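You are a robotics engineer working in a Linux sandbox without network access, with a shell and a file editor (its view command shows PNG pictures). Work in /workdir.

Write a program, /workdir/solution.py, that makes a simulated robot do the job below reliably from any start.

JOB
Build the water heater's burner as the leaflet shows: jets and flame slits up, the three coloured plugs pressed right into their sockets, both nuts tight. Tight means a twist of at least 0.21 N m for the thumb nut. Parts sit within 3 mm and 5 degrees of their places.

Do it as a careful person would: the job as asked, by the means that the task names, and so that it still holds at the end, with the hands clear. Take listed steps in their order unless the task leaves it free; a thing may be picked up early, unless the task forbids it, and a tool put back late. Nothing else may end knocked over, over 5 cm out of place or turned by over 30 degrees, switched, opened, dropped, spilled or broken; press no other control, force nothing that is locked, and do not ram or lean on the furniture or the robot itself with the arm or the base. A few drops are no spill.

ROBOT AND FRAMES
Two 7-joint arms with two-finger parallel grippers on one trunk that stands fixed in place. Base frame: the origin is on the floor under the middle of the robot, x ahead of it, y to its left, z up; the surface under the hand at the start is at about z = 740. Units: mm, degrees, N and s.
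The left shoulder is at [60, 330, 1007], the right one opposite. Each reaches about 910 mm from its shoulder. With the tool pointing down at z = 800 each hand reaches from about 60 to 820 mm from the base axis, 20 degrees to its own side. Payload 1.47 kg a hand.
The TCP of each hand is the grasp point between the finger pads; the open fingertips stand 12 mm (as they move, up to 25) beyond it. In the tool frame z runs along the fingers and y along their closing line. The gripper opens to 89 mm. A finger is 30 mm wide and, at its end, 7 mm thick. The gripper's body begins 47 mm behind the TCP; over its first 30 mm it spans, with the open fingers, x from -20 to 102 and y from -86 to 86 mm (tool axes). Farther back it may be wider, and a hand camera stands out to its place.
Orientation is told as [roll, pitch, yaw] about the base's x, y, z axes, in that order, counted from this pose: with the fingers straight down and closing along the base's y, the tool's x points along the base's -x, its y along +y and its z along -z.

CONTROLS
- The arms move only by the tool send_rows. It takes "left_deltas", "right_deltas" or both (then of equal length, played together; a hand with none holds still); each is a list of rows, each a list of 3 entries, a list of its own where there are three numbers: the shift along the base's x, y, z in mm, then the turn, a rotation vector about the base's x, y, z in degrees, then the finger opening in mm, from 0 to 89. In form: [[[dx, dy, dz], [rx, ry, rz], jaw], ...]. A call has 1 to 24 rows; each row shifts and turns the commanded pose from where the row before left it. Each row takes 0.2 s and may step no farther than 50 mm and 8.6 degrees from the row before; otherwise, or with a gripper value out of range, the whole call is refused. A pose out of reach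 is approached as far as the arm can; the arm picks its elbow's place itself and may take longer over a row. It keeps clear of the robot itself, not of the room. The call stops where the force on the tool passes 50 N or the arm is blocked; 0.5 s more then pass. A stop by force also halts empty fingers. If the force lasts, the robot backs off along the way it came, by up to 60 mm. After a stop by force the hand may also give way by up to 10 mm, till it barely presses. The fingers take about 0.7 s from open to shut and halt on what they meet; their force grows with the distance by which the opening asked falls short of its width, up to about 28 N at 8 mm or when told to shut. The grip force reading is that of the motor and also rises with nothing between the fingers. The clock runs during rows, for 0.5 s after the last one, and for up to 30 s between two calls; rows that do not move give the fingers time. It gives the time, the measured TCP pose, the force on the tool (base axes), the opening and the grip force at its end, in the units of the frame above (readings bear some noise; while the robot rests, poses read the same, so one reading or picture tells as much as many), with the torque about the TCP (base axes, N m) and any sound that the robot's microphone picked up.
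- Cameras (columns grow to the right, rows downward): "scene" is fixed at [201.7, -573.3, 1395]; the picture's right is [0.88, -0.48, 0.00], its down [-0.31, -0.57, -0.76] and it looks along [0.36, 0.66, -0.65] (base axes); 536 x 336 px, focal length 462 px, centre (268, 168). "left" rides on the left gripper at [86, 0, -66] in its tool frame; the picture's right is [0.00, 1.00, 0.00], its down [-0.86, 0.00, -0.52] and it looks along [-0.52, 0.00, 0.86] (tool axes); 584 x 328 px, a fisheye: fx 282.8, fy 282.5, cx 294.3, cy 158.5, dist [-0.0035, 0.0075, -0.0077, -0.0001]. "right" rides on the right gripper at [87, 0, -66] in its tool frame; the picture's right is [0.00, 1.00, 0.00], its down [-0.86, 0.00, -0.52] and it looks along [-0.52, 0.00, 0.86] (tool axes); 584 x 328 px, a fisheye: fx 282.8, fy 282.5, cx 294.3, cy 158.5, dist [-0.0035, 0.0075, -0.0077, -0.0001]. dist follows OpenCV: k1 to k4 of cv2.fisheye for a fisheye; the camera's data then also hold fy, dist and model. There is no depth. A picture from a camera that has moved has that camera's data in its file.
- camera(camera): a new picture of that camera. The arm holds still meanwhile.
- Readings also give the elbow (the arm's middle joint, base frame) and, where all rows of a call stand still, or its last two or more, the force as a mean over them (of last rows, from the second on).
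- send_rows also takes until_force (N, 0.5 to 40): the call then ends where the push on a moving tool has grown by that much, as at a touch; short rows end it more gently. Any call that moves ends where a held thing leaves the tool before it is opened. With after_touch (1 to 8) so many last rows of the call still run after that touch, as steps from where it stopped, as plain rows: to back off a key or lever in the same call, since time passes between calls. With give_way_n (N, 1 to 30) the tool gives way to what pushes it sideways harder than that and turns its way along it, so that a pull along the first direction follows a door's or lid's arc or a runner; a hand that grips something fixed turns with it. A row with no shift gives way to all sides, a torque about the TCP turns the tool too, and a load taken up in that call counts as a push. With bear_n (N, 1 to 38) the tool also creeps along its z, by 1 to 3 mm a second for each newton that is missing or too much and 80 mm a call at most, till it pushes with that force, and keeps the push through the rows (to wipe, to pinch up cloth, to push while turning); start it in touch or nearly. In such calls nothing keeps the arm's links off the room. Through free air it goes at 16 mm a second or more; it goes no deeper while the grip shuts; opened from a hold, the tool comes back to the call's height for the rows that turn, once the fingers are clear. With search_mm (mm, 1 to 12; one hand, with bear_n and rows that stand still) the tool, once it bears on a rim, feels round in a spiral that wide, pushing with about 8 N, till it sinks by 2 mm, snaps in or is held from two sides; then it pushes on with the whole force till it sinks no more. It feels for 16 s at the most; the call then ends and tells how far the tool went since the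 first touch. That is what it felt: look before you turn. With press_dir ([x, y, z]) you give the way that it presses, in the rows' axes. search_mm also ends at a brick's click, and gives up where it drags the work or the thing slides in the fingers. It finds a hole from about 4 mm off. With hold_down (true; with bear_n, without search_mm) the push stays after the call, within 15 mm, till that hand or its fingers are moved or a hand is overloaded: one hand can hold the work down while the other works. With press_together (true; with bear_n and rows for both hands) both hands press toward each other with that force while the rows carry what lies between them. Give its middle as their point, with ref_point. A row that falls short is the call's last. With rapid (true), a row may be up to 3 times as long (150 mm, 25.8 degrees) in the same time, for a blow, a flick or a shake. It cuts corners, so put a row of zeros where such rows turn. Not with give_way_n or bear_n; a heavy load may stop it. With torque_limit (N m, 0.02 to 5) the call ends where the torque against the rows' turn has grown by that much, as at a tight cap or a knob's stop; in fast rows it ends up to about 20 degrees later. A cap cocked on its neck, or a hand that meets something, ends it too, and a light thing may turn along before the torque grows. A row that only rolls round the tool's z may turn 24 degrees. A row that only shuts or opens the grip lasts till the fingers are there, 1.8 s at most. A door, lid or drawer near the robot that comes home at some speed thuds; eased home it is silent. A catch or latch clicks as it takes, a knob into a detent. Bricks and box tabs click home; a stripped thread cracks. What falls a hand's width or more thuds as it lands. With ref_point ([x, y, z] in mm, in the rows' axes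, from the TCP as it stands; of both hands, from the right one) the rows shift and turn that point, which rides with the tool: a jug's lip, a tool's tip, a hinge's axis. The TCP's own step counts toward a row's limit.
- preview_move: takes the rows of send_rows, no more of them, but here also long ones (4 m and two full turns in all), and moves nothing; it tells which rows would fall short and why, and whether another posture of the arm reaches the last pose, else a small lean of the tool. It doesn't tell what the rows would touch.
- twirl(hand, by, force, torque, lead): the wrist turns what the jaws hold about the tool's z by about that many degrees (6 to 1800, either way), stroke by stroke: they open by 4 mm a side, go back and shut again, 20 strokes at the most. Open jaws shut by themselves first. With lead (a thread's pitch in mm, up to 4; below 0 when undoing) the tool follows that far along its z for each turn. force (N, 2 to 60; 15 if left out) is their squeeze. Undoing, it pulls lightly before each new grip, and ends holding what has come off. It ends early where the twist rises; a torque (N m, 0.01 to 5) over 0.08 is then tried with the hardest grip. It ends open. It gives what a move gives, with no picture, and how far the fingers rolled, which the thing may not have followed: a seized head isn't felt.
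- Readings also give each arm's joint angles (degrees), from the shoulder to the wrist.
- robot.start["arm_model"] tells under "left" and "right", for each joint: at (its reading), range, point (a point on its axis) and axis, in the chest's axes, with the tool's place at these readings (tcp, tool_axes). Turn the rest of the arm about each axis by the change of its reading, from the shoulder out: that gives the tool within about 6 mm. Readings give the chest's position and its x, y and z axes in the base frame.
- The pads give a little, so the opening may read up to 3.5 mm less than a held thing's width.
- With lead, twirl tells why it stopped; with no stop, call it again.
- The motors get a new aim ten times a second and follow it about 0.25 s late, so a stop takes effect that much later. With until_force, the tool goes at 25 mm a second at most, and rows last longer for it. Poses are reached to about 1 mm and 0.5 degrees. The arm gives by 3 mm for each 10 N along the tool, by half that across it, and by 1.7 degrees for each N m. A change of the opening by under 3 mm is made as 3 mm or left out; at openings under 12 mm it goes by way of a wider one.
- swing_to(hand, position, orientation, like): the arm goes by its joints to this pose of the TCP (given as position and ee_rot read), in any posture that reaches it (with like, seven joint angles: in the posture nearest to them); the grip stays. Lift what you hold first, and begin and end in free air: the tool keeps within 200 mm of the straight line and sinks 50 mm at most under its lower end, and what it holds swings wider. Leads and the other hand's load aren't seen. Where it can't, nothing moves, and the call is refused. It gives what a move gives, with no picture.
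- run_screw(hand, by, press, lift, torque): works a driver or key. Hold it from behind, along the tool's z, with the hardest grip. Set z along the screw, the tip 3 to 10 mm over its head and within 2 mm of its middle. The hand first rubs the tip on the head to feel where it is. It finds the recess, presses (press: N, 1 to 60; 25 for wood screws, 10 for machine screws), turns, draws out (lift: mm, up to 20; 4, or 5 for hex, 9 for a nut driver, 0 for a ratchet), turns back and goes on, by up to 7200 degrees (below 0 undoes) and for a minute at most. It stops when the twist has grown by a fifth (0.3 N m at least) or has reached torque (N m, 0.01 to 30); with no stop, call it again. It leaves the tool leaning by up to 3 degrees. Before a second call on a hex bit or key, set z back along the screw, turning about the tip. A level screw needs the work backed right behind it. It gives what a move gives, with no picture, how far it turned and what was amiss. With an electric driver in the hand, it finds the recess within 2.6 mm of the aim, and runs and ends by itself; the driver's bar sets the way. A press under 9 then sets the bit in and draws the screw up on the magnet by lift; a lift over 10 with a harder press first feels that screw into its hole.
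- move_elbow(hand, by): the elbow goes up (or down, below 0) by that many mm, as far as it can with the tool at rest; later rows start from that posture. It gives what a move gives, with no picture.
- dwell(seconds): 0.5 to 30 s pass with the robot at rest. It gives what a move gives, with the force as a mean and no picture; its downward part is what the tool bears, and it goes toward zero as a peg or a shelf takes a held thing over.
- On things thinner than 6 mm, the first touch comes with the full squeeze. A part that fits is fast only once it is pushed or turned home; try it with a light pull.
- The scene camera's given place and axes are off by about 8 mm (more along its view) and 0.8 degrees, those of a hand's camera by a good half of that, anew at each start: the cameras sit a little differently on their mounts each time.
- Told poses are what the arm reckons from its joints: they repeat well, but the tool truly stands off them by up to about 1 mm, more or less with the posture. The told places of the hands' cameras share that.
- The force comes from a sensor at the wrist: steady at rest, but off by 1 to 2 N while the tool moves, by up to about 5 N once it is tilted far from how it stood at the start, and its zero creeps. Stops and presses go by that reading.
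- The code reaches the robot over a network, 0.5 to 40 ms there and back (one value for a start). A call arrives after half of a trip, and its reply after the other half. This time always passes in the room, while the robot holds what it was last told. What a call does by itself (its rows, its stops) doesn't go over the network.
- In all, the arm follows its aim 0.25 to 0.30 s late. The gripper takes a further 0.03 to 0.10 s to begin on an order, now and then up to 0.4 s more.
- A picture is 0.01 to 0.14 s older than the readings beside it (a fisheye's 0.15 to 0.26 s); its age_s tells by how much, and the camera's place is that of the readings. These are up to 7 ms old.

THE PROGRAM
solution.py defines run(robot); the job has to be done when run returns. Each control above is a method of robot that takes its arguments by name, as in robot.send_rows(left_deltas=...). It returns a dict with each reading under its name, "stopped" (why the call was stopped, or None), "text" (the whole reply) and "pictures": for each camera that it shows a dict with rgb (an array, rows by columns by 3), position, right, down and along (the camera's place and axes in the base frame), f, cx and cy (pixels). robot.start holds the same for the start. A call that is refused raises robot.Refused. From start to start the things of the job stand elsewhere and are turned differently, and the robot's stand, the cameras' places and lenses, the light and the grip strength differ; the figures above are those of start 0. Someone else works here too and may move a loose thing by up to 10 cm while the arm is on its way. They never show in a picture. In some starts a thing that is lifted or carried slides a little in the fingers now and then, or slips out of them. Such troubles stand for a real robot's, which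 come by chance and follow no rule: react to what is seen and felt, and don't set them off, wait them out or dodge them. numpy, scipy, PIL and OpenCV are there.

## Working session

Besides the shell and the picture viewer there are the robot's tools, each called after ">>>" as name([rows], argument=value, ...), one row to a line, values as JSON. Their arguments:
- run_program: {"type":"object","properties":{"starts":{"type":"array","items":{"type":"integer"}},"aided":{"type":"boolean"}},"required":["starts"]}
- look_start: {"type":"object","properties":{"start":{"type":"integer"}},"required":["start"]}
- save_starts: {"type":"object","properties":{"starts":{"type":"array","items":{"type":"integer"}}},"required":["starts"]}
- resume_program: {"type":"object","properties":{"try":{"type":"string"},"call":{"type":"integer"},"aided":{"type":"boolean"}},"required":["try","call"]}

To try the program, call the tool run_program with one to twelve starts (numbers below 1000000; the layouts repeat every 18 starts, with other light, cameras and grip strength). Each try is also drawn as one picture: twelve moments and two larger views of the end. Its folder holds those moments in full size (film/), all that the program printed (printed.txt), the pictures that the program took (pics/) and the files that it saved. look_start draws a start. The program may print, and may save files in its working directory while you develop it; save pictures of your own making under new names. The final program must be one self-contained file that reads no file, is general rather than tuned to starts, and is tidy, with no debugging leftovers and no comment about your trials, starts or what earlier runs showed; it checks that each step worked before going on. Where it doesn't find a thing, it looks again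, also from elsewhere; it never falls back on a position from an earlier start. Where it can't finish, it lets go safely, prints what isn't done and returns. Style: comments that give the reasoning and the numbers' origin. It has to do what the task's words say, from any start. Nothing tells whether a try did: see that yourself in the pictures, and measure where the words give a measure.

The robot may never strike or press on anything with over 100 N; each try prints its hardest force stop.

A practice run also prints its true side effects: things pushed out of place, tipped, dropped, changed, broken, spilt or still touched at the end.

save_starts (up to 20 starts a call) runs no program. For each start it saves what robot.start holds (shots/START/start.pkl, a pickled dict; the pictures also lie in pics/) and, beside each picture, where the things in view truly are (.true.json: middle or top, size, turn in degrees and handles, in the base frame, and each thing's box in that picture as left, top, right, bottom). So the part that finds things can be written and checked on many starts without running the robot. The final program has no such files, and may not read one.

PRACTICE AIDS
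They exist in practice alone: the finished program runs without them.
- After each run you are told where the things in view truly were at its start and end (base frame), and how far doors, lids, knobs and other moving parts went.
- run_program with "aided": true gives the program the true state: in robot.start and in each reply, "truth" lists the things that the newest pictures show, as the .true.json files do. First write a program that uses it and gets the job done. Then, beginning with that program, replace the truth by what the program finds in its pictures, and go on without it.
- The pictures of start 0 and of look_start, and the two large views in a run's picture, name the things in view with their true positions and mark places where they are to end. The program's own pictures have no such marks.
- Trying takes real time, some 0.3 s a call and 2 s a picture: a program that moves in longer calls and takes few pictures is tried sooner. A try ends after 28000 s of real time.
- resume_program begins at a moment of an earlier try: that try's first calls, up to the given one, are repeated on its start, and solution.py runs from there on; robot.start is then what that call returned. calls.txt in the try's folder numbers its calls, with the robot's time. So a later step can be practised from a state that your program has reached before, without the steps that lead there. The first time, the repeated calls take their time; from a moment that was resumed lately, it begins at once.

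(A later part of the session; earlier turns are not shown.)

```bash
cd /workdir && sed -n 900,1330p solution.py
```

```text
        self.joints = np.array(reply[self.name + "_joint angles"], float)
        self.stopped = reply["stopped"] or ("out of reach" if "out of reach" in reply["text"] else None)
        self.heard += "".join(line for line in reply["text"].split("\n") if line.startswith("heard"))

    def call(self, control, **arguments):
        """Runs one of the robot's moves and takes its readings."""
        try:
            reply = control(**arguments)
        except self.robot.Refused as refusal:
            raise Mishap(f"a move was refused ({refusal})") from refusal
        self.read(reply)
        return reply

    def follow(self, poses, **options):
        """Sends rows through the poses. They count from the measured pose, so no error adds up."""
        for first in range(0, len(poses), 24):
            batch = poses[first:first + 24]
            rows = [[(b[:3, 3] - a[:3, 3]).tolist(), rotvec(b @ inv(a)).tolist(), float(self.jaw)]
                    for a, b in zip([self.tool] + batch, batch)]
            self.call(self.robot.send_rows, **{self.name + "_deltas": rows}, **options)
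            if self.stopped:
                break
        return not self.stopped

    def go(self, goal, step=40.0, **options):
        return self.follow(line(self.tool, goal, self.side, step), **options)

    def rest(self, rows=2, **options):
        return self.follow([self.tool] * rows, **options)

    def settle(self, goal):
        """Gets closer to a pose than one move does. The arm ignores steps under a millimetre, so each
        correction goes by way of a point 3 mm higher; half of each error is chance and is left alone."""
        for _ in range(5):
            error = (self.tool - goal)[:2, 3]
            if norm(error) < 0.35:
                break
            self.follow([shift(*error * min(0.5, 0.4 / norm(error)), z) @ goal for z in (3, 1.5, 0)])

    def press(self, newtons):
        """Pushes straight down with a force, and gives way to what pushes sideways. With no force it
        takes a push back, so that the arm does not spring when the fingers let go."""
        for _ in range(8):
            excess = self.force - self.unloaded - [0, 0, newtons]
            if norm(excess) < 3:
                break
            # The arm gives by 0.3 mm a newton along the tool and by half of that across; the pads add to it.
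            way = 0.18 * (excess + self.tool[:3, 2] * (self.tool[:3, 2] @ excess))
            self.follow([shift(*share * way) @ self.tool for share in (1 / 3, 2 / 3, 1, 1)])

    def roll_to(self, angle):
        """Turns the last joint to an angle; the left arm's counts the other way round."""
        sweep = self.side * (self.joints[6] - angle)
        self.follow([self.tool @ turn(2, a) for a in np.linspace(0, sweep, int(abs(sweep) / 8) + 2)[1:]])

    def grip(self, opening):
        self.jaw = opening
        self.rest(3)

    def unwind(self, goal):
        """Move by move the shoulder's first and third joints wind against each other, toward their ends.
        This swings the arm to a pose near its shoulder, in the plain posture that it has there."""
        plain = [-self.side * float(heading(goal[:3, 3] - shoulder(self.side))), -35, 0, 127, 0, 89, 0]
        if abs(self.joints - plain)[[0, 2]].max() > 30 or max(gap(self.tool, goal)) > 6:
            angles = Rotation.from_matrix((goal @ DOWN)[:3, :3]).as_euler("xyz", degrees=True)
            self.call(self.robot.swing_to, hand=self.name, position=goal[:3, 3].tolist(),
                      orientation=angles.tolist(), like=plain)

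    def twirl(self, by):
        """Turns a nut on its stud (M6, 1 mm a turn); returns by how much, and whether it came tight.
        The task asks for 0.21 N m; 0.3 leaves room for the error of the reading. Undoing takes more."""
        force, torque = (20, 0.3) if by > 0 else (60, 1.0)
        reply = self.call(self.robot.twirl, hand=self.name, by=by, force=force, torque=torque, lead=float(np.sign(by)))
        return abs(reply["fingers rolled"]), "rose to the torque" in reply["text"]

    def look(self):
        self.rest(1)  # a picture is up to 0.26 s old, so the hand has to be still for that long
        self.unloaded = self.force
        picture = self.robot.camera(camera=self.name)["pictures"][self.name]
        return View(picture, self.camera, self.tool, self.width)


# ---------------------------------------------------------------------------------------------
# Planning: clearance, grasps, and ways through the air.
# ---------------------------------------------------------------------------------------------

# The hand behind the fingers, in tool axes: body, motor, camera on its bracket, and wrist.
HAND = np.array([np.r_[box((-22, 34), (-52, 52), (-47,)), box((-38, 38), (-52, 52), (-160,))],
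                 box((-58, -30), (-20, 20), (-122, -82)),
                 [(x, y, z) for x, z in ((98, -63), (113, -86), (84, -102), (69, -81)) for y in (-17, 17)],
                 [(x, y, z) for x, z in ((75, -88), (84, -100), (34, -128), (34, -112)) for y in (-10, 10)],
                 box((-40, 40), (-40, 40), (-290, -160))])
HAND_AXES = np.array([(1, 0, 0), (0, 1, 0), (0, 0, 1), (0, 1, 1), (0, -1, 1), (4, 0, 3), (-3, 0, 4), (-7, 0, 1)], float)
CUBE = box(*[(-45, 45)] * 3)  # a piece of the forearm
MARGINS = np.array([0, 0, 1, 2] * 2 + [4] * len(HAND) + [10] * 3)  # the farther from the fingertips, the less sure
ROOMY = 12.0  # more clearance than this is no better


def separation(solids, axes, way, things):
    """For each convex solid, its least distance from the things as it moves along `way`.

    Convex solids are at least as far apart as the gap between their shadows on any axis."""
    least = np.full(len(solids), 2 * ROOMY)
    ends = np.concatenate([solids, solids + way], 1)
    low, high = ends.min((0, 1)) - 2 * ROOMY, ends.max((0, 1)) + 2 * ROOMY
    for thing in things:
        corners, own = thing.corners, thing.pose[:3, :3].T
        if (corners.min(0) < high).all() and (corners.max(0) > low).all():
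            crossed = np.cross(np.r_[axes[:3], [UP]][:, None], np.r_[own, axes[:3]]).reshape(-1, 3)
            tried = np.r_[axes, thing.shape.axes @ own, crossed[norm(crossed) > 0.05]]
            tried /= norm(tried)[:, None]
            a, b, first = ends @ tried.T, corners @ tried.T, thing.shape.first_corner
            gaps = np.maximum(a.min(1)[:, None] - np.maximum.reduceat(b, first),
                              np.minimum.reduceat(b, first) - a.max(1)[:, None])
            least = np.minimum(least, gaps.max(2).min(1))
    return least


def clearance(tool, side, opening, things, way=np.zeros(3)):
    """How much room the arm has at a pose and along a way from it, and its posture (None if out of reach)."""
    reached = posture(tool, side)
    if reached is None:
        return -np.inf, None
    wrist, elbow = reached[2:]
    forearm = [CUBE @ tool[:3, :3].T + wrist + share * (elbow - wrist) for share in (0, 0.25, 0.5)]
    solids = np.r_[apply(tool, np.r_[finger_solids(opening), HAND]), forearm]
    room = solids[..., 2].min(1) - TABLE
    room[(MARGINS == 0) & (room > 0.7)] = ROOMY  # the table's height is well known: fingertips may come close
    room = np.minimum(room, separation(solids, HAND_AXES @ tool[:3, :3].T, way, things))
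    return min((room - MARGINS).min(), ROOMY), reached


def pinch(width, low, top, along=0.0, yaw=0.0, pitch=0.0, roll=0.0):
    """The tool's pose for a part that lies along x on z = 0. The fingers reach down to `low`; what
    they have below `top` is centred `along` the part, counted toward the camera."""
    tool = turn(0, roll) @ turn(1, pitch) @ DOWN
    tip = fingertip(width)
    pads = apply(tool, box(np.arange(-15, 16, 2), (0,), np.arange(tip, tip - 40, -2)))
    lift = low - pads[:, 2].min()
    x, y, _ = pads[pads[:, 2] + lift < top].mean(0)
    return turn(2, yaw) @ shift(-along - x, -y, lift) @ tool


class Grasp:
    """A way to hold a part. `tool` is the tool's pose in the part's axes as it is taken, `held` once the pads
    have squared it, and `laid` as it is laid down, which is in the rest `stage` of its STAGES.
    `fits` is whether it can be put into the burner like this."""

    def __init__(self, tool, width, cost, fits=False, held=None, laid=None, stage=0, slack=8.0):
        self.tool, self.width, self.cost, self.fits, self.stage = tool, width, cost, fits, stage
        self.held = tool if held is None else held
        self.laid = self.held if laid is None else laid
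        self.opening = width + slack


def across(width, low, top, alongs, cost=0.0, rolls=(0,), slack=8.0):
    """Grasps across a long part; the first of `alongs` is the best. A roll about the part's length
    takes it by a diagonal, which reaches farther; that is undone to lay it down."""
    return [Grasp(pinch(width, low, top, along, yaw, pitch, roll), width,
                  cost + abs(along - alongs[0]) / 20 + abs(pitch) / 12 + abs(roll) / 15, not roll,
                  pinch(width, max(low, 1.5), top, along, yaw, pitch), slack=slack)
            for along in alongs for pitch in PITCHES for yaw in (0, 180) for roll in rolls]


def plug_grasps(colour):
    """A lying plug has to be stood up, so a grasp that fits leans over its tip by 40 degrees or more;
    with the camera on the upper side it also shows the pin."""
    back = inv(PLUG_KINDS[colour].rests[0][0])
    grasps = []
    for yaw, pitch, along in itertools.product((0, 180), range(-60, 61, 10), (0, -4, 4)):
        tool = back @ shift(-2) @ pinch(2 * BODY, 1.2, 13, along, yaw, pitch)
        lean = np.degrees(np.arccos(-tool[2, 2]))  # from upright, once the plug stands
        cost = abs(along) / 4 + (abs(lean - 40) / 20 + (yaw > 0) if lean < 52 else abs(pitch) / 20)
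        grasps.append(Grasp(tool, 2 * BODY, cost, lean < 52))
    return grasps


def prying_grasps(colour, count=20000):
    """For a plug in a tight place, many more grasps: a little askew on its body, on its pin or
    its tip alone, or end to end. Each reaches as deep past the plug's axis as the table allows."""
    lying = PLUG_KINDS[colour].rests[0][0]
    pin, _, tip = (np.ptp(solid[:, 0]) for solid in PLUGS[colour].solids)
    grasps = []
    for n, (a, b, c, d, e) in enumerate(2 * qmc.Halton(5, scramble=False).random(count) - 1):
        # Width, point on the plug's axis, point on the pads, yaw, roll, shift to one finger, and cost.
        width, along, spot, yaw, roll, aside, cost = [
            (2 * BODY, 10 + 8 * a, 12 * e, 12 * d, 13 * c, 0, 1), (2 * BODY, 10 + 8 * a, 12 * e, 0, 13 * c, 1.5 * d, 1),
            (pin, -12 + a, 12 * e, 0, 13 * c, 0, 4), (tip, 40 + 3 * a, 12 * e, 0, 13 * c, 0, 3 + 6 / tip),
            (60, 15.4, 12 * e, 90, 0, 2 * d, 4)][n % 7 % 5]
        tool = (shift(*apply(lying, [0, 0, along])) @ turn(2, yaw + 180 * (n // 7 % 2)) @ turn(0, roll)
                @ turn(1, 50 * b) @ DOWN @ shift(-spot, aside, -fingertip(width)))
        bite = (apply(tool, [finger_solids(width), finger_solids(width + 6)])[..., 2].min() - 1) / -tool[2, 2]
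        tool = inv(lying) @ tool @ shift(z=bite)
        body = apply(inv(tool), PLUGS[colour].solids[1])[:, 0]
        # Fingers that close on a thin end have to miss the body.
        if bite > 2.5 and (width >= 2 * BODY or max(body.min(), -body.max()) > 16):
            grasps.append(Grasp(tool, width, cost + 20 / min(bite, 15 - abs(spot)) ** 2 + abs(b) + abs(d), slack=6))
    return grasps


def side_grasps(shape, width, top, alongs):
    """For a long part that has fallen on its side. It cannot be rolled upright with a finger under it, so a grasp
    that leans far over one end stands it on the other; the rest only take it out of a tight place."""
    back, grasps = inv(standing(shape, ON_SIDE)), []
    for along, yaw, pitch in itertools.product(alongs, (0, 180), (0, -20, 20, -40, 45, 50, 55)):
        tool = back @ pinch(width, 1.2, top, along, yaw, pitch)
        if abs(pitch) < 40:
            grasps.append(Grasp(tool, width, abs(along) / 20 + abs(pitch) / 12, stage=2))
        else:  # told from the side that makes the end under the hand the upper one
            held = turn(2, 180 * (tool[0, 2] < 0)) @ tool
            grasps.append(Grasp(tool, width, abs(along) / 20 + (pitch != 50), held=held, stage=1))
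    return grasps


def nut_turns(now, then, spins, stage):
    """Grasps that turn a nut by a quarter, from one rest to another. Each corner of the fingertips just clears the
    table in one of the two; for a better hold the nut is let go 2 mm over the table."""
    grasps = []
    for pitch, yaw in itertools.product((55, 50, 45, -35, -40), (0, 180)):
        tool = inv(now) @ pinch(28, 1, 14, 0, yaw, pitch)
        if (then @ tool)[2, 2] < 0:
            tool = shift(*then[2, :3] * (-1 - apply(then @ tool, finger_solids(28))[..., 2].min())) @ tool
            laid, cost = shift(*2 * then[2, :3]) @ tool, abs(pitch - 55) / 30
            grasps += [Grasp(turn(2, spin) @ tool, 28, cost, held=tool, laid=laid, stage=stage) for spin in spins]
    return grasps


def strap_rolls():
    """A strap on its edge is leant over by 40 degrees, twice what tips it, and sinks flat as the hand leaves."""
    tools = [(along, inv(standing(STRAP, ON_SIDE)) @ pinch(9, 12, 22, along, yaw, pitch))
             for along in (0, -45, 45, -85, 85) for yaw in (0, 180) for pitch in PITCHES]
    leant = shift(y=-11) @ turn(0, 50) @ shift(y=11)
    return [Grasp(tool, 9, 3 + abs(along) / 20, laid=leant @ tool) for along, tool in tools]


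def nut_grasps():
    """Only a straight and centred grasp can turn a nut on its stud; the others move it or turn it over."""
    grasps = nut_turns(UPTURNED, ON_RIM, range(0, 360, 15), 1) + nut_turns(ON_RIM, UPRIGHT, (0,), 0)
    for pitch, along, yaw in itertools.product(PITCHES, (0, -7, 7), range(0, 360, 15)):
        cost = abs(pitch) / 12 + abs(along) / 4
        grasps += [Grasp(pinch(28, 3, 14, along, yaw, pitch), 28, cost, cost == 0),
                   Grasp(inv(UPTURNED) @ pinch(28, 1.2, 10, along, yaw, pitch), 28, cost, stage=2)]
    for pitch, along, yaw, spin in itertools.product(PITCHES, (0, -6, 6, -11, 11), (0, 180), (0, -15, 15, -30, 30)):
        tool = inv(ON_RIM) @ shift(2) @ pinch(28, 9, 22, along, yaw, pitch)
        cost = abs(pitch) / 12 + abs(along) / 4 + abs(spin) / 15
        grasps.append(Grasp(turn(2, spin) @ tool, 28, cost, held=tool, stage=1))
    return grasps


PITCHES = (0, -15, 15, -30, 30, -45, 45)
# The rests through which a fallen part is turned upright, last first.
STAGES = {kind: [kind.rests[0][0]] + [standing(kind.shape, turned) for turned in {
    MANIFOLDS: (ON_END, ON_SIDE), BARS: (ON_END, ON_SIDE), NUTS: (ON_END, ON_HEAD)}.get(kind, ())] for kind in PARTS}
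UPRIGHT, ON_RIM, UPTURNED = STAGES[NUTS]
# The manifold and the strap are taken off centre, so that the camera sees one end. Fingertips go
# 12 mm down a bar, where they still fit between two, and stay above the underside of strap and nuts.
GRASPS = {MANIFOLDS: (across(18, 6, 18, (15, 0, 30, -15, 45, -30, -45)) + across(18, 10, 18, (15, 0, 30), 1)
                      + across(19, 8, 18, (0, 20, -20), 1, (-8, 8)) + across(24, 6, 18, (0,), 3, (-20, 20))
                      + side_grasps(MANIFOLD, 26, 17, (-15, 15, -45, 45))),
          BARS: (across(12, 42, 55, (0, 10, -10, 20, -20, 30, -30), slack=5)
                 + side_grasps(BAR, 55, 12, (0, -15, 15, -30, 30))),
          STRAPS: (across(22, 1.5, 9, (40, 20, 0)) + across(24, -0.5, 10, (0, 30, -30), 3, (-25, -18, 18, 25))
                   + strap_rolls()),
          NUTS: nut_grasps(),
          **{kind: plug_grasps(colour) for colour, kind in PLUG_KINDS.items()}}
LIFT = 50.0  # how far the hand comes and goes straight
HANDLING = 6  # the cost of laying a part down and taking it again
COST = operator.itemgetter(0)  # each option begins with its cost


def lift_way(tool):
    """The way up along which the fingers slide off a part."""
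    way = UP - tool[2, 1] * tool[:3, 1]
    return LIFT * way / norm(way)


def from_above(tool):
    """Whether the hand leans by 63 degrees at most; any flatter, and its body would meet the table."""
    return tool[2, 2] < -0.45


def stance_cost(tool, side, opening, things):
    """What speaks against coming down to a pose with the fingers this far open; inf if it cannot be.
    As a last resort the margins may be used up."""
    if not from_above(tool):
        return np.inf
    way = lift_way(tool)
    room, reached = clearance(tool, side, opening, things, way)
    lifted = posture(shift(*way) @ tool, side) if room > -2 else None
    if lifted is None:
        return np.inf
    return 8 / max(room, 1) + 6 * max(1 - room, 0) + (reached[0] + lifted[0]) / 2


def view_cost(tool, side, opening, things):
    """What speaks against stopping at a pose for a picture."""
    room, reached = clearance(tool, side, opening, things)
    return ROOMY - room + reached[0] if reached else np.inf


def options(grasps, poses, things, misses):
    """All (cost, side, grasp, pose) with which a part at one of the poses can be held, the best first.
    `misses` are the (side, tool) that have gone wrong; whatever is like one of them costs more."""

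    def cost(side, grasp, tool):
        alike = sum(side == hand and max(gap(tool, missed)) < 30 for hand, missed in misses)
        return grasp.cost + 3 * alike + stance_cost(tool, side, grasp.opening, things)

    tried = ((cost(side, grasp, pose @ grasp.tool), side, grasp, pose)
             for grasp, pose, side in itertools.product(grasps, poses, SIDES))
    return sorted((option for option in tried if option[0] < np.inf), key=COST)


def ways_to_take(thing, things, misses):
    """The options for taking a part from where it lies."""
    grasps = GRASPS[thing.kind]
    picks = options(grasps, [thing.pose], things, misses)
    if thing.kind.name in SOCKETS and (not picks or picks[0][0] > 5):
        return options(grasps + prying_grasps(thing.kind.name), [thing.pose], things, misses)
    return picks


def plan_drag(thing, things):
    """How to draw a part out of a tight place with the shut fingertips on top of it: (side, tool, way), or None."""

    def room(offset, way):
        return separation((thing.corners + offset)[None], thing.pose[:3, :3].T, way, things)[0]

    def cost(tool, side, way):
        return sum(stance_cost(shift(*at) @ tool, side, 0, things) for at in (still, way))

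    still, top = np.zeros(3), shift(*thing.middle[:2], thing.corners[:, 2].max())
    tools = [(abs(lean) / 10, top @ turn(2, yaw) @ turn(axis, lean) @ DOWN @ shift(z=-fingertip(0)))
             for yaw in range(0, 360, 30) for axis, lean in [(0, 0), (0, -20), (0, 20), (1, -20), (1, 20)]]
    ways = [length * turn(2, angle)[:3, 0] for length in (15, 25, 40, 60, 85) for angle in range(0, 360, 15)]
    ways = [way for way in ways if room(still, way) > min(room(still, still), 0) - 1]
    for way in sorted(ways, key=lambda way: norm(way) / 40 - room(way, still))[:20]:
        tried = ((own + cost(tool, side, way), side, tool) for own, tool in tools for side in SIDES)
        least, side, tool = min(tried, key=COST)
        if least < np.inf:
            return side, tool, way
    return None


def free_spots(thing, rest, things):
    """Poses in which a part can be laid down in a rest, in the open: the roomiest and nearest first."""
    solid = np.zeros(COLUMNS.shape[:2], np.uint8)
    for other in things:
        for corners in other.shape.solids:
            cells = ((apply(other.pose, corners)[:, 1::-1] - MAPPED[0, ::-1]) / GRID).astype(np.int32)
            cv2.fillConvexPoly(solid, cv2.convexHull(cells), 1)
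    room = GRID * cv2.distanceTransform(1 - solid, cv2.DIST_L2, 5)
    spots = []
    for x, y, yaw in itertools.product(range(360, 741, 30), range(-330, 331, 30), range(0, 360, 30)):
        pose = shift(x, y, TABLE) @ turn(2, yaw) @ rest
        cells = ((apply(pose, thing.shape.points[::5])[:, :2] - MAPPED[0]) / GRID).astype(int)
        if cells[:, 0].min() > 5 and room[tuple(cells.T)].min() > 15:
            spots.append((min(room[tuple(cells.T)].min(), 60) - gap(pose, thing.pose)[0] / 25, pose))
    return [pose for _, pose in sorted(spots, key=lambda spot: -spot[0])]


def plan_move(thing, targets, things, misses):
    """How to take a part toward one of its target poses: (side, grasp, where to put it, whether that is a target),
    or None. Where no one grasp suits both ends, it is first laid down somewhere handier, or turned."""
    grasps, picks = GRASPS[thing.kind], ways_to_take(thing, things, misses)
    places = options([grasp for grasp in grasps if grasp.fits], targets, things, misses)
    direct = [(cost + more, side, grasp, target, True) for cost, side, grasp, _ in picks
              for more, other_side, other, target in places if other is grasp and other_side == side]
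    best = min(direct, key=COST, default=(np.inf,))
    for stage, rest in enumerate(STAGES[thing.kind] if places else ()):
        takes = [pick for pick in picks if pick[2].stage == stage][:4]
        # What it costs from that rest on, for each hand and grasp that gets the part any further.
        onward = {(side, grasp): places[0][0] + grasp.cost + HANDLING * (grasp.stage + 1.5)
                  for grasp in grasps if grasp.stage < stage for side in SIDES}
        onward.update({(side, grasp): cost for cost, side, grasp, _ in places[::-1]})
        onward = [(cost, side, grasp) for (side, grasp), cost in onward.items() if from_above(rest @ grasp.tool)]
        onward = sorted(onward, key=COST)[:6 + 6 * stage]
        if takes and onward and takes[0][0] + HANDLING + onward[0][0] < best[0]:
            for spot in free_spots(thing, rest, things)[:450:1 if stage else 3]:
                first, side, grasp = min(((cost + stance_cost(spot @ way.laid, hand, way.opening, things), hand, way)
                                          for cost, hand, way, _ in takes), key=COST)
                if first + HANDLING + onward[0][0] < best[0]:
                    again = min(cost + stance_cost(spot @ way.tool, hand, way.opening, things)
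                                for cost, hand, way in onward)
                    best = min(best, (first + HANDLING + again, side, grasp, spot, False), key=COST)
    return best[1:] if best[0] < np.inf else None


def passable(poses, side, opening, things, load, least):
    """Whether the arm can follow the poses, with room for itself and its load (corners in tool axes)."""
    last = None
    for pose, following in zip(poses, poses[1:] + poses[-1:]):
        way = following[:3, 3] - pose[:3, 3]
        room, reached = clearance(pose, side, opening, things, way)
        if room < least or (last and abs(reached[1] - last[1]) > 60):
            return False
        if load is not None and separation(apply(pose, load)[None], pose[:3, :3].T, way, things)[0] < 2 * least:
            return False
        last = reached
    return True


def plan_way(start, goal, side, opening, things, load=None):
    """Poses from start to goal: up, across and down, as low as is roomy. Where the far reach or a
    leaflet is in the way, the hand draws back toward the middle of its reach as it rises."""
    middle = np.array([450.0, 150.0 * side, 0.0])
    lowest = max(min(start[2, 3], goal[2, 3]), TABLE + 110)  # above the bars, wherever they have been put

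    def leaving(pose, height, share):
        rise = max(height - pose[2, 3], 0)
        straight = next((z for z in np.arange(rise, 0, -15) if posture(shift(z=z + 10) @ pose, side)), 0)
        return [pose, shift(z=straight) @ pose, shift(*share * (middle - pose[:3, 3])[:2], rise) @ pose]

    def legs(corners):
        return [pose for a, b in zip(corners, corners[1:]) if max(gap(a, b)) > 0.1 for pose in line(a, b, side)]

    detours = itertools.product(range(0, 241, 30), (0, 0.15, 0.3, 0.6, 1))
    for rise, share in sorted(detours, key=lambda detour: detour[0] + 200 * detour[1]):
        out, back = (leaving(pose, lowest + rise, share) for pose in (start, goal))
        if (passable(out, side, opening, things, load, -1) and passable(back, side, opening, things, load, -1)
                and passable([out[2]] + legs([out[2], back[2]]), side, opening, things, load, 7)):
            return legs(out + back[::-1])
    return None


# ---------------------------------------------------------------------------------------------
# The job.
# ---------------------------------------------------------------------------------------------


class Step:
```

```bash
cd /workdir && cp solution.py /tmp/final_043.py && md5sum solution.py
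```

```text
4d098f96f95e8b46f87090aa7bf8cf36  solution.py
```

>>> run_program(starts=[3015,3016,3017,3018,3019,3020,3021,3022,3023,3024])

```text
start 3015: the program ran to its end; ended at 1451 s after 775 calls; force stops 0; side effects: none; picture: runs/043_start3015/film.png
truly, at the start (base frame, mm): burner frame middle [605.0, -100.0, 794.0], turned -90.0 degrees; jet manifold middle [717.0, -104.0, 753.0], turned -91.0 degrees; burner bar middle [573.0, 171.0, 775.0], turned -116.0 degrees; burner bar middle [558.0, 141.0, 775.0], turned -116.0 degrees; burner bar middle [543.0, 110.0, 775.0], turned -116.0 degrees; burner bar middle [595.0, -318.0, 775.0], turned -97.0 degrees; burner bar middle [591.0, -352.0, 775.0], turned -97.0 degrees; burner bar middle [587.0, -385.0, 775.0], turned -97.0 degrees; clamp strap middle [782.0, -76.0, 756.0], turned -94.0 degrees; thumb nut middle [698.0, 119.0, 747.0], turned -55.0 degrees; thumb nut middle [664.0, 61.0, 747.0], turned -173.0 degrees; pilot nozzle middle [623.0, -257.0, 747.0], turned 175.0 degrees; spark plug middle [799.0, -252.0, 747.0], turned -56.0 degrees; flame probe middle [784.0, -355.0, 747.0], turned 177.0 degrees; filter housing middle [553.0, -450.0, 793.0], turned 90.0 degrees; cruet handle middle [593.0, 425.0, 826.0], turned 90.0 degrees
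truly, at the end (base frame, mm): burner frame middle [602.0, -100.0, 794.0], turned -91.0 degrees; jet manifold middle [619.0, -101.0, 757.0], turned 89.0 degrees; burner bar middle [619.0, -85.0, 799.0], turned -91.0 degrees; burner bar middle [620.0, -55.0, 799.0], turned -91.0 degrees; burner bar middle [621.0, -25.0, 799.0], turned 89.0 degrees; burner bar middle [619.0, -115.0, 799.0], turned -91.0 degrees; burner bar middle [619.0, -145.0, 799.0], turned -91.0 degrees; burner bar middle [618.0, -175.0, 799.0], turned -91.0 degrees; clamp strap middle [619.0, -101.0, 832.0], turned -91.0 degrees; thumb nut middle [618.0, -213.0, 843.0], turned -130.0 degrees; thumb nut middle [621.0, 13.0, 843.0], turned 159.0 degrees; pilot nozzle middle [540.0, -99.0, 807.0], turned -118.0 degrees; spark plug middle [541.0, -59.0, 807.0], turned 102.0 degrees; flame probe middle [540.0, -139.0, 807.0], turned -117.0 degrees; cruet stand middle [448.0, 425.0, 756.0], turned -90.0 degrees; cruet handle middle [593.0, 425.0, 826.0], turned 90.0 degrees
The burner is built.

start 3016: the program ran to its end; ended at 1611 s after 842 calls; force stops 0; side effects: none; picture: runs/043_start3016/film.png
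truly, at the start (base frame, mm): burner frame middle [605.0, -50.0, 794.0], turned -90.0 degrees; jet manifold middle [744.0, -48.0, 753.0], turned -85.0 degrees; burner bar middle [540.0, 191.0, 775.0], turned -119.0 degrees; burner bar middle [523.0, 161.0, 775.0], turned -119.0 degrees; burner bar middle [507.0, 131.0, 775.0], turned -119.0 degrees; burner bar middle [573.0, -214.0, 775.0], turned -91.0 degrees; burner bar middle [573.0, -248.0, 775.0], turned -91.0 degrees; burner bar middle [572.0, -282.0, 775.0], turned -91.0 degrees; clamp strap middle [800.0, -26.0, 756.0], turned -91.0 degrees; thumb nut middle [755.0, 199.0, 747.0], turned 145.0 degrees; thumb nut middle [706.0, 126.0, 747.0], turned -127.0 degrees; pilot nozzle middle [485.0, -67.0, 747.0], turned 21.0 degrees; spark plug middle [662.0, -324.0, 747.0], turned -90.0 degrees; flame probe middle [610.0, -345.0, 747.0], turned 89.0 degrees; slotted block middle [523.0, 161.0, 751.0], turned -119.0 degrees; vinegar bottle middle [498.0, 310.0, 793.0], turned -90.0 degrees
truly, at the end (base frame, mm): burner frame middle [604.0, -50.0, 794.0], turned -91.0 degrees; jet manifold middle [622.0, -50.0, 757.0], turned -91.0 degrees; burner bar middle [622.0, -35.0, 799.0], turned -90.0 degrees; burner bar middle [622.0, -5.0, 799.0], turned -90.0 degrees; burner bar middle [623.0, 26.0, 799.0], turned -90.0 degrees; burner bar middle [622.0, -65.0, 799.0], turned -91.0 degrees; burner bar middle [622.0, -95.0, 799.0], turned -91.0 degrees; burner bar middle [622.0, -124.0, 799.0], turned -90.0 degrees; clamp strap middle [622.0, -49.0, 832.0], turned -90.0 degrees; thumb nut middle [621.0, -163.0, 843.0], turned 117.0 degrees; thumb nut middle [623.0, 63.0, 843.0], turned -26.0 degrees; pilot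 nozzle middle [543.0, -49.0, 807.0], turned -163.0 degrees; spark plug middle [544.0, -9.0, 807.0], turned -75.0 degrees; flame probe middle [543.0, -89.0, 807.0], turned -95.0 degrees; cruet stand middle [448.0, 475.0, 756.0], turned -90.0 degrees; cruet handle middle [593.0, 475.0, 826.0], turned 90.0 degrees
white plug: there is no way to take the part
blue plug: the part is not where it was
The burner is built.

start 3017: the program ran to its end; ended at 1578 s after 814 calls; force stops 0; side effects: none; picture: runs/043_start3017/film.png
truly, at the start (base frame, mm): burner frame middle [456.0, -40.0, 794.0], turned -28.0 degrees; jet manifold middle [641.0, 19.0, 753.0], turned -88.0 degrees; burner bar middle [538.0, 186.0, 775.0], turned -90.0 degrees; burner bar middle [538.0, 152.0, 775.0], turned -90.0 degrees; burner bar middle [537.0, 118.0, 775.0], turned -90.0 degrees; burner bar middle [517.0, -217.0, 775.0], turned -63.0 degrees; burner bar middle [532.0, -247.0, 775.0], turned -63.0 degrees; burner bar middle [547.0, -277.0, 775.0], turned -63.0 degrees; clamp strap middle [741.0, -50.0, 756.0], turned -90.0 degrees; thumb nut middle [498.0, 243.0, 747.0], turned 126.0 degrees; thumb nut middle [566.0, 257.0, 747.0], turned 50.0 degrees; pilot nozzle middle [691.0, -130.0, 747.0], turned -43.0 degrees; spark plug middle [655.0, -175.0, 747.0], turned 137.0 degrees; flame probe middle [741.0, -254.0, 747.0], turned -67.0 degrees; vinegar bottle middle [448.0, 310.0, 793.0], turned -90.0 degrees; slotted block middle [538.0, 152.0, 751.0], turned -90.0 degrees
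truly, at the end (base frame, mm): burner frame middle [454.0, -41.0, 794.0], turned -29.0 degrees; jet manifold middle [462.0, -26.0, 757.0], turned 151.0 degrees; burner bar middle [449.0, -18.0, 799.0], turned 151.0 degrees; burner bar middle [423.0, -4.0, 799.0], turned -29.0 degrees; burner bar middle [397.0, 11.0, 799.0], turned 151.0 degrees; burner bar middle [476.0, -33.0, 799.0], turned -29.0 degrees; burner bar middle [501.0, -48.0, 799.0], turned -29.0 degrees; burner bar middle [528.0, -62.0, 799.0], turned -29.0 degrees; clamp strap middle [462.0, -26.0, 832.0], turned -29.0 degrees; thumb nut middle [364.0, 29.0, 843.0], turned -17.0 degrees; thumb nut middle [561.0, -80.0, 843.0], turned 87.0 degrees; pilot nozzle middle [424.0, -95.0, 807.0], turned -144.0 degrees; spark plug middle [389.0, -76.0, 807.0], turned 174.0 degrees; flame probe middle [459.0, -114.0, 807.0], turned -119.0 degrees; cruet handle middle [543.0, 475.0, 826.0], turned 90.0 degrees; cruet stand middle [398.0, 475.0, 756.0], turned -90.0 degrees
jet manifold: the fingers met something on their way down
blue plug: the fingers met something on their way down
The burner is built.

start 3018: the program ran to its end; ended at 2388 s after 1344 calls; force stops 0; side effects: none; picture: runs/043_start3018/film.png
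truly, at the start (base frame, mm): burner frame middle [555.0, 50.0, 794.0], turned -90.0 degrees; jet manifold middle [682.0, 54.0, 753.0], turned -89.0 degrees; burner bar middle [539.0, 297.0, 775.0], turned -101.0 degrees; burner bar middle [532.0, 263.0, 775.0], turned -101.0 degrees; burner bar middle [526.0, 230.0, 775.0], turned -101.0 degrees; burner bar middle [527.0, -116.0, 775.0], turned -96.0 degrees; burner bar middle [523.0, -150.0, 775.0], turned -96.0 degrees; burner bar middle [520.0, -184.0, 775.0], turned -96.0 degrees; clamp strap middle [739.0, 72.0, 756.0], turned -88.0 degrees; thumb nut middle [710.0, 290.0, 747.0], turned -73.0 degrees; thumb nut middle [637.0, 264.0, 747.0], turned 80.0 degrees; pilot nozzle middle [384.0, -27.0, 747.0], turned -46.0 degrees; spark plug middle [757.0, -92.0, 748.0], turned 159.0 degrees; flame probe middle [714.0, -210.0, 747.0], turned 31.0 degrees; slotted block middle [523.0, -150.0, 751.0], turned -96.0 degrees; filter housing middle [503.0, -300.0, 793.0], turned 90.0 degrees
truly, at the end (base frame, mm): burner frame middle [553.0, 49.0, 794.0], turned -90.0 degrees; jet manifold middle [570.0, 49.0, 757.0], turned -90.0 degrees; burner bar middle [570.0, -26.0, 799.0], turned -90.0 degrees; burner bar middle [570.0, 4.0, 799.0], turned -90.0 degrees; burner bar middle [570.0, 34.0, 799.0], turned -90.0 degrees; burner bar middle [570.0, 124.0, 799.0], turned -90.0 degrees; burner bar middle [570.0, 94.0, 799.0], turned -90.0 degrees; burner bar middle [570.0, 64.0, 799.0], turned -90.0 degrees; clamp strap middle [570.0, 49.0, 832.0], turned 90.0 degrees; thumb nut middle [570.0, -64.0, 843.0], turned -96.0 degrees; thumb nut middle [570.0, 162.0, 843.0], turned -37.0 degrees; pilot nozzle middle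 [491.0, 49.0, 807.0], turned 176.0 degrees; spark plug middle [491.0, 89.0, 807.0], turned 122.0 degrees; flame probe middle [491.0, 9.0, 807.0], turned -143.0 degrees; pepper pot middle [338.0, 415.0, 769.0], turned 90.0 degrees; cruet handle middle [543.0, 575.0, 826.0], turned 90.0 degrees
jet manifold: the hand was stopped on its way (stopped in row 18 (left hand): the held thing left the tool; the commanded pose is now the measured one)
jet manifold: the part did not find its way in
jet manifold: the part did not come up (stopped in row 10 (right hand): the held thing left the tool; the commanded pose is now the measured one)
The burner is built.

start 3019: the program ran to its end; ended at 1491 s after 767 calls; force stops 0; side effects: none; picture: runs/043_start3019/film.png
truly, at the start (base frame, mm): burner frame middle [571.0, -44.0, 794.0], turned -86.0 degrees; jet manifold middle [680.0, -50.0, 753.0], turned -90.0 degrees; burner bar middle [436.0, 208.0, 775.0], turned -102.0 degrees; burner bar middle [429.0, 174.0, 775.0], turned -102.0 degrees; burner bar middle [422.0, 141.0, 775.0], turned -102.0 degrees; burner bar middle [416.0, -143.0, 775.0], turned -88.0 degrees; burner bar middle [417.0, -177.0, 775.0], turned -88.0 degrees; burner bar middle [418.0, -211.0, 775.0], turned -88.0 degrees; clamp strap middle [743.0, -5.0, 756.0], turned -85.0 degrees; thumb nut middle [700.0, 178.0, 747.0], turned 115.0 degrees; thumb nut middle [561.0, 138.0, 747.0], turned 67.0 degrees; pilot nozzle middle [684.0, -254.0, 747.0], turned -90.0 degrees; spark plug middle [764.0, -320.0, 747.0], turned 56.0 degrees; flame probe middle [741.0, -213.0, 747.0], turned 34.0 degrees; filter housing middle [593.0, -400.0, 793.0], turned 90.0 degrees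; filter housing middle [503.0, -400.0, 793.0], turned 90.0 degrees
truly, at the end (base frame, mm): burner frame middle [571.0, -43.0, 794.0], turned -87.0 degrees; jet manifold middle [588.0, -42.0, 757.0], turned 93.0 degrees; burner bar middle [591.0, -87.0, 799.0], turned -87.0 degrees; burner bar middle [587.0, -27.0, 799.0], turned -87.0 degrees; burner bar middle [584.0, 33.0, 799.0], turned -87.0 degrees; burner bar middle [586.0, 3.0, 799.0], turned 94.0 degrees; burner bar middle [589.0, -57.0, 799.0], turned -87.0 degrees; burner bar middle [592.0, -117.0, 799.0], turned -86.0 degrees; clamp strap middle [588.0, -41.0, 832.0], turned -87.0 degrees; thumb nut middle [595.0, -155.0, 843.0], turned -47.0 degrees; thumb nut middle [582.0, 71.0, 843.0], turned -1.0 degrees; pilot nozzle middle [509.0, -47.0, 807.0], turned 159.0 degrees; spark plug middle [507.0, -7.0, 807.0], turned 167.0 degrees; flame probe middle [512.0, -87.0, 807.0], turned 120.0 degrees; cruet handle middle [543.0, 475.0, 826.0], turned 90.0 degrees; cruet stand middle [398.0, 475.0, 756.0], turned -90.0 degrees
The burner is built.

start 3020: the program ran to its end; ended at 1781 s after 965 calls; force stops 0; side effects: none; picture: runs/043_start3020/film.png
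truly, at the start (base frame, mm): burner frame middle [555.0, -50.0, 794.0], turned -90.0 degrees; jet manifold middle [673.0, -49.0, 753.0], turned -94.0 degrees; burner bar middle [415.0, 189.0, 775.0], turned -105.0 degrees; burner bar middle [406.0, 156.0, 775.0], turned -105.0 degrees; burner bar middle [398.0, 123.0, 775.0], turned -105.0 degrees; burner bar middle [532.0, -262.0, 775.0], turned -74.0 degrees; burner bar middle [541.0, -295.0, 775.0], turned -74.0 degrees; burner bar middle [551.0, -327.0, 775.0], turned -74.0 degrees; clamp strap middle [741.0, 2.0, 756.0], turned -89.0 degrees; thumb nut middle [512.0, 204.0, 747.0], turned 85.0 degrees; thumb nut middle [602.0, 116.0, 747.0], turned 104.0 degrees; pilot nozzle middle [370.0, -54.0, 747.0], turned -122.0 degrees; spark plug middle [705.0, -239.0, 747.0], turned 62.0 degrees; flame probe middle [390.0, -276.0, 747.0], turned 125.0 degrees; filter housing middle [503.0, -400.0, 793.0], turned 90.0 degrees; slotted block middle [406.0, 156.0, 751.0], turned -105.0 degrees
truly, at the end (base frame, mm): burner frame middle [553.0, -50.0, 794.0], turned -90.0 degrees; jet manifold middle [571.0, -50.0, 757.0], turned 89.0 degrees; burner bar middle [571.0, -35.0, 799.0], turned -90.0 degrees; burner bar middle [571.0, -5.0, 799.0], turned 90.0 degrees; burner bar middle [571.0, 25.0, 799.0], turned -90.0 degrees; burner bar middle [571.0, -65.0, 799.0], turned -91.0 degrees; burner bar middle [570.0, -95.0, 799.0], turned -90.0 degrees; burner bar middle [570.0, -125.0, 799.0], turned -90.0 degrees; clamp strap middle [571.0, -49.0, 832.0], turned -90.0 degrees; thumb nut middle [570.0, -163.0, 843.0], turned 54.0 degrees; thumb nut middle [572.0, 63.0, 843.0], turned 83.0 degrees; pilot nozzle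 middle [492.0, -49.0, 807.0], turned -178.0 degrees; spark plug middle [492.0, -9.0, 807.0], turned 151.0 degrees; flame probe middle [492.0, -89.0, 807.0], turned 139.0 degrees; cruet handle middle [543.0, 475.0, 826.0], turned 90.0 degrees; cruet stand middle [398.0, 475.0, 756.0], turned -90.0 degrees
jet manifold: the part did not find its way in
The burner is built.

start 3021: the program ran to its end; ended at 1458 s after 736 calls; force stops 0; side effects: none; picture: runs/043_start3021/film.png
truly, at the start (base frame, mm): burner frame middle [555.0, 50.0, 794.0], turned -90.0 degrees; jet manifold middle [371.0, 39.0, 753.0], turned -104.0 degrees; burner bar middle [557.0, 293.0, 775.0], turned -81.0 degrees; burner bar middle [562.0, 259.0, 775.0], turned -81.0 degrees; burner bar middle [567.0, 225.0, 775.0], turned -81.0 degrees; burner bar middle [539.0, -121.0, 775.0], turned -87.0 degrees; burner bar middle [540.0, -155.0, 775.0], turned -87.0 degrees; burner bar middle [542.0, -189.0, 775.0], turned -87.0 degrees; clamp strap middle [740.0, 37.0, 756.0], turned -90.0 degrees; thumb nut middle [733.0, 214.0, 747.0], turned 128.0 degrees; thumb nut middle [674.0, 212.0, 747.0], turned -42.0 degrees; pilot nozzle middle [680.0, 94.0, 747.0], turned 25.0 degrees; spark plug middle [683.0, -102.0, 747.0], turned -46.0 degrees; flame probe middle [384.0, -219.0, 747.0], turned 41.0 degrees; slotted block middle [562.0, 259.0, 751.0], turned -81.0 degrees; slotted block middle [540.0, -155.0, 751.0], turned -87.0 degrees
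truly, at the end (base frame, mm): burner frame middle [556.0, 51.0, 794.0], turned -90.0 degrees; jet manifold middle [573.0, 51.0, 757.0], turned -90.0 degrees; burner bar middle [573.0, -25.0, 799.0], turned -90.0 degrees; burner bar middle [573.0, 6.0, 799.0], turned -90.0 degrees; burner bar middle [573.0, 36.0, 799.0], turned -90.0 degrees; burner bar middle [573.0, 126.0, 799.0], turned 90.0 degrees; burner bar middle [574.0, 95.0, 799.0], turned 90.0 degrees; burner bar middle [574.0, 65.0, 799.0], turned -90.0 degrees; clamp strap middle [573.0, 50.0, 832.0], turned 90.0 degrees; thumb nut middle [574.0, -62.0, 843.0], turned -81.0 degrees; thumb nut middle [573.0, 164.0, 843.0], turned -114.0 degrees; pilot nozzle middle [494.0, 50.0, 807.0], turned -77.0 degrees; spark plug middle [494.0, 90.0, 807.0], turned -54.0 degrees; flame probe middle [494.0, 10.0, 807.0], turned -114.0 degrees; pepper pot middle [338.0, 415.0, 769.0], turned 90.0 degrees; cruet handle middle [543.0, 575.0, 826.0], turned 90.0 degrees
white plug: the part did not come up (stopped in row 7 (right hand): the held thing left the tool; the commanded pose is now the measured one)
The burner is built.

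start 3022: the program ran to its end; ended at 1958 s after 1161 calls; force stops 3, the hardest at 50 N; side effects: none; picture: runs/043_start3022/film.png
truly, at the start (base frame, mm): burner frame middle [555.0, -50.0, 794.0], turned -90.0 degrees; jet manifold middle [680.0, -45.0, 753.0], turned -99.0 degrees; burner bar middle [521.0, 179.0, 775.0], turned -95.0 degrees; burner bar middle [518.0, 145.0, 775.0], turned -95.0 degrees; burner bar middle [515.0, 111.0, 775.0], turned -95.0 degrees; burner bar middle [533.0, -224.0, 775.0], turned -90.0 degrees; burner bar middle [533.0, -258.0, 775.0], turned -90.0 degrees; burner bar middle [533.0, -292.0, 775.0], turned -90.0 degrees; clamp strap middle [758.0, -29.0, 756.0], turned -92.0 degrees; thumb nut middle [749.0, 129.0, 747.0], turned 80.0 degrees; thumb nut middle [696.0, 98.0, 747.0], turned 111.0 degrees; pilot nozzle middle [400.0, -276.0, 747.0], turned 84.0 degrees; spark plug middle [628.0, -324.0, 747.0], turned 122.0 degrees; flame probe middle [721.0, -214.0, 747.0], turned 102.0 degrees; slotted block middle [518.0, 145.0, 751.0], turned -95.0 degrees; vinegar bottle middle [448.0, 310.0, 793.0], turned -90.0 degrees
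truly, at the end (base frame, mm): burner frame middle [562.0, -50.0, 794.0], turned -90.0 degrees; jet manifold middle [579.0, -50.0, 757.0], turned 90.0 degrees; burner bar middle [579.0, -35.0, 799.0], turned -90.0 degrees; burner bar middle [579.0, -5.0, 799.0], turned -90.0 degrees; burner bar middle [579.0, 25.0, 799.0], turned -90.0 degrees; burner bar middle [580.0, -65.0, 799.0], turned -90.0 degrees; burner bar middle [580.0, -95.0, 799.0], turned -90.0 degrees; burner bar middle [580.0, -125.0, 799.0], turned -90.0 degrees; clamp strap middle [579.0, -51.0, 832.0], turned -90.0 degrees; thumb nut middle [580.0, -163.0, 843.0], turned -173.0 degrees; thumb nut middle [579.0, 63.0, 843.0], turned -95.0 degrees; pilot nozzle middle [501.0, -50.0, 807.0], turned 13.0 degrees; spark plug middle [500.0, -10.0, 807.0], turned 165.0 degrees; flame probe middle [501.0, -90.0, 807.0], turned 154.0 degrees; cruet handle middle [543.0, 475.0, 826.0], turned 90.0 degrees; cruet stand middle [398.0, 475.0, 756.0], turned -90.0 degrees
blue plug: the plug did not snap home
The burner is built.

start 3023: the program ran to its end; ended at 1518 s after 805 calls; force stops 0; side effects: none; picture: runs/043_start3023/film.png
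truly, at the start (base frame, mm): burner frame middle [506.0, -114.0, 794.0], turned -94.0 degrees; jet manifold middle [674.0, -83.0, 753.0], turned -94.0 degrees; burner bar middle [464.0, 122.0, 775.0], turned -68.0 degrees; burner bar middle [477.0, 90.0, 775.0], turned -68.0 degrees; burner bar middle [490.0, 59.0, 775.0], turned -68.0 degrees; burner bar middle [533.0, -274.0, 775.0], turned -90.0 degrees; burner bar middle [533.0, -308.0, 775.0], turned -90.0 degrees; burner bar middle [533.0, -342.0, 775.0], turned -90.0 degrees; clamp strap middle [729.0, -88.0, 756.0], turned -89.0 degrees; thumb nut middle [618.0, 138.0, 747.0], turned 123.0 degrees; thumb nut middle [646.0, 72.0, 747.0], turned 109.0 degrees; pilot nozzle middle [401.0, -332.0, 747.0], turned 154.0 degrees; spark plug middle [734.0, -292.0, 747.0], turned 154.0 degrees; flame probe middle [725.0, -383.0, 747.0], turned -110.0 degrees; slotted block middle [477.0, 90.0, 751.0], turned -68.0 degrees; vinegar bottle middle [448.0, 260.0, 793.0], turned -90.0 degrees
truly, at the end (base frame, mm): burner frame middle [504.0, -113.0, 794.0], turned -95.0 degrees; jet manifold middle [521.0, -114.0, 757.0], turned 85.0 degrees; burner bar middle [524.0, -99.0, 799.0], turned 86.0 degrees; burner bar middle [526.0, -69.0, 799.0], turned -95.0 degrees; burner bar middle [528.0, -39.0, 799.0], turned -95.0 degrees; burner bar middle [521.0, -129.0, 799.0], turned -95.0 degrees; burner bar middle [518.0, -158.0, 799.0], turned -95.0 degrees; burner bar middle [516.0, -189.0, 799.0], turned -95.0 degrees; clamp strap middle [522.0, -114.0, 832.0], turned -95.0 degrees; thumb nut middle [513.0, -227.0, 843.0], turned 117.0 degrees; thumb nut middle [531.0, -1.0, 843.0], turned -102.0 degrees; pilot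 nozzle middle [443.0, -108.0, 807.0], turned 151.0 degrees; spark plug middle [447.0, -68.0, 807.0], turned 112.0 degrees; flame probe middle [440.0, -147.0, 807.0], turned -141.0 degrees; cruet handle middle [543.0, 425.0, 826.0], turned 90.0 degrees; filter housing middle [503.0, -450.0, 793.0], turned 90.0 degrees
The burner is built.

start 3024: the program ran to its end; ended at 2351 s after 1323 calls; force stops 0; side effects: none; picture: runs/043_start3024/film.png
truly, at the start (base frame, mm): burner frame middle [482.0, -1.0, 794.0], turned 163.0 degrees; jet manifold middle [677.0, -31.0, 753.0], turned -87.0 degrees; burner bar middle [474.0, 246.0, 775.0], turned -86.0 degrees; burner bar middle [476.0, 212.0, 775.0], turned -86.0 degrees; burner bar middle [479.0, 179.0, 775.0], turned -86.0 degrees; burner bar middle [593.0, -170.0, 775.0], turned -94.0 degrees; burner bar middle [591.0, -204.0, 775.0], turned -94.0 degrees; burner bar middle [588.0, -238.0, 775.0], turned -94.0 degrees; clamp strap middle [791.0, 0.0, 756.0], turned -90.0 degrees; thumb nut middle [586.0, 187.0, 747.0], turned -3.0 degrees; thumb nut middle [685.0, 122.0, 747.0], turned -138.0 degrees; pilot nozzle middle [386.0, -179.0, 747.0], turned 122.0 degrees; spark plug middle [732.0, -26.0, 747.0], turned 60.0 degrees; flame probe middle [493.0, -178.0, 747.0], turned -73.0 degrees; slotted block middle [476.0, 212.0, 751.0], turned -86.0 degrees; vinegar bottle middle [498.0, 360.0, 793.0], turned -90.0 degrees
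truly, at the end (base frame, mm): burner frame middle [482.0, -2.0, 794.0], turned 163.0 degrees; jet manifold middle [476.0, -19.0, 757.0], turned -17.0 degrees; burner bar middle [474.0, 245.0, 775.0], turned -86.0 degrees; burner bar middle [462.0, -14.0, 799.0], turned 163.0 degrees; burner bar middle [519.0, -32.0, 799.0], turned 163.0 degrees; burner bar middle [548.0, -41.0, 799.0], turned -17.0 degrees; burner bar middle [491.0, -23.0, 799.0], turned -17.0 degrees; burner bar middle [433.0, -5.0, 799.0], turned -18.0 degrees; clamp strap middle [791.0, 0.0, 756.0], turned -90.0 degrees; thumb nut middle [586.0, 187.0, 747.0], turned -3.0 degrees; thumb nut middle [685.0, 122.0, 747.0], turned -138.0 degrees; pilot nozzle middle [500.0, 57.0, 807.0], turned -104.0 degrees; spark plug middle [538.0, 45.0, 807.0], turned 152.0 degrees; flame probe middle [461.0, 69.0, 807.0], turned 113.0 degrees; pepper pot middle [388.0, 365.0, 769.0], turned 90.0 degrees; cruet stand middle [448.0, 525.0, 756.0], turned -90.0 degrees
blue plug: the hand was stopped on its way (stopped in row 8 (right hand): the held thing left the tool; the commanded pose is now the measured one)
blue plug: the hand was stopped on its way (stopped in row 6 (left hand): the held thing left the tool; the commanded pose is now the measured one)
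bar 5: the part did not find its way in
bar 6: the part did not come up (stopped in row 5 (left hand): the held thing left the tool; the commanded pose is now the measured one)
bar 6: there is no free way for the hand
bar 6: there is no free way for the hand
bar 6: the part is not where it was
bar 6: there is no free way for the hand
bar 6: the part is not where it was
bar 6: the part is not where it was
bar 6: there is no free way for the hand
Stopped: there is no free way for the hand.
Not done: bar 6, clamp strap, thumb nut 1, thumb nut 2
```

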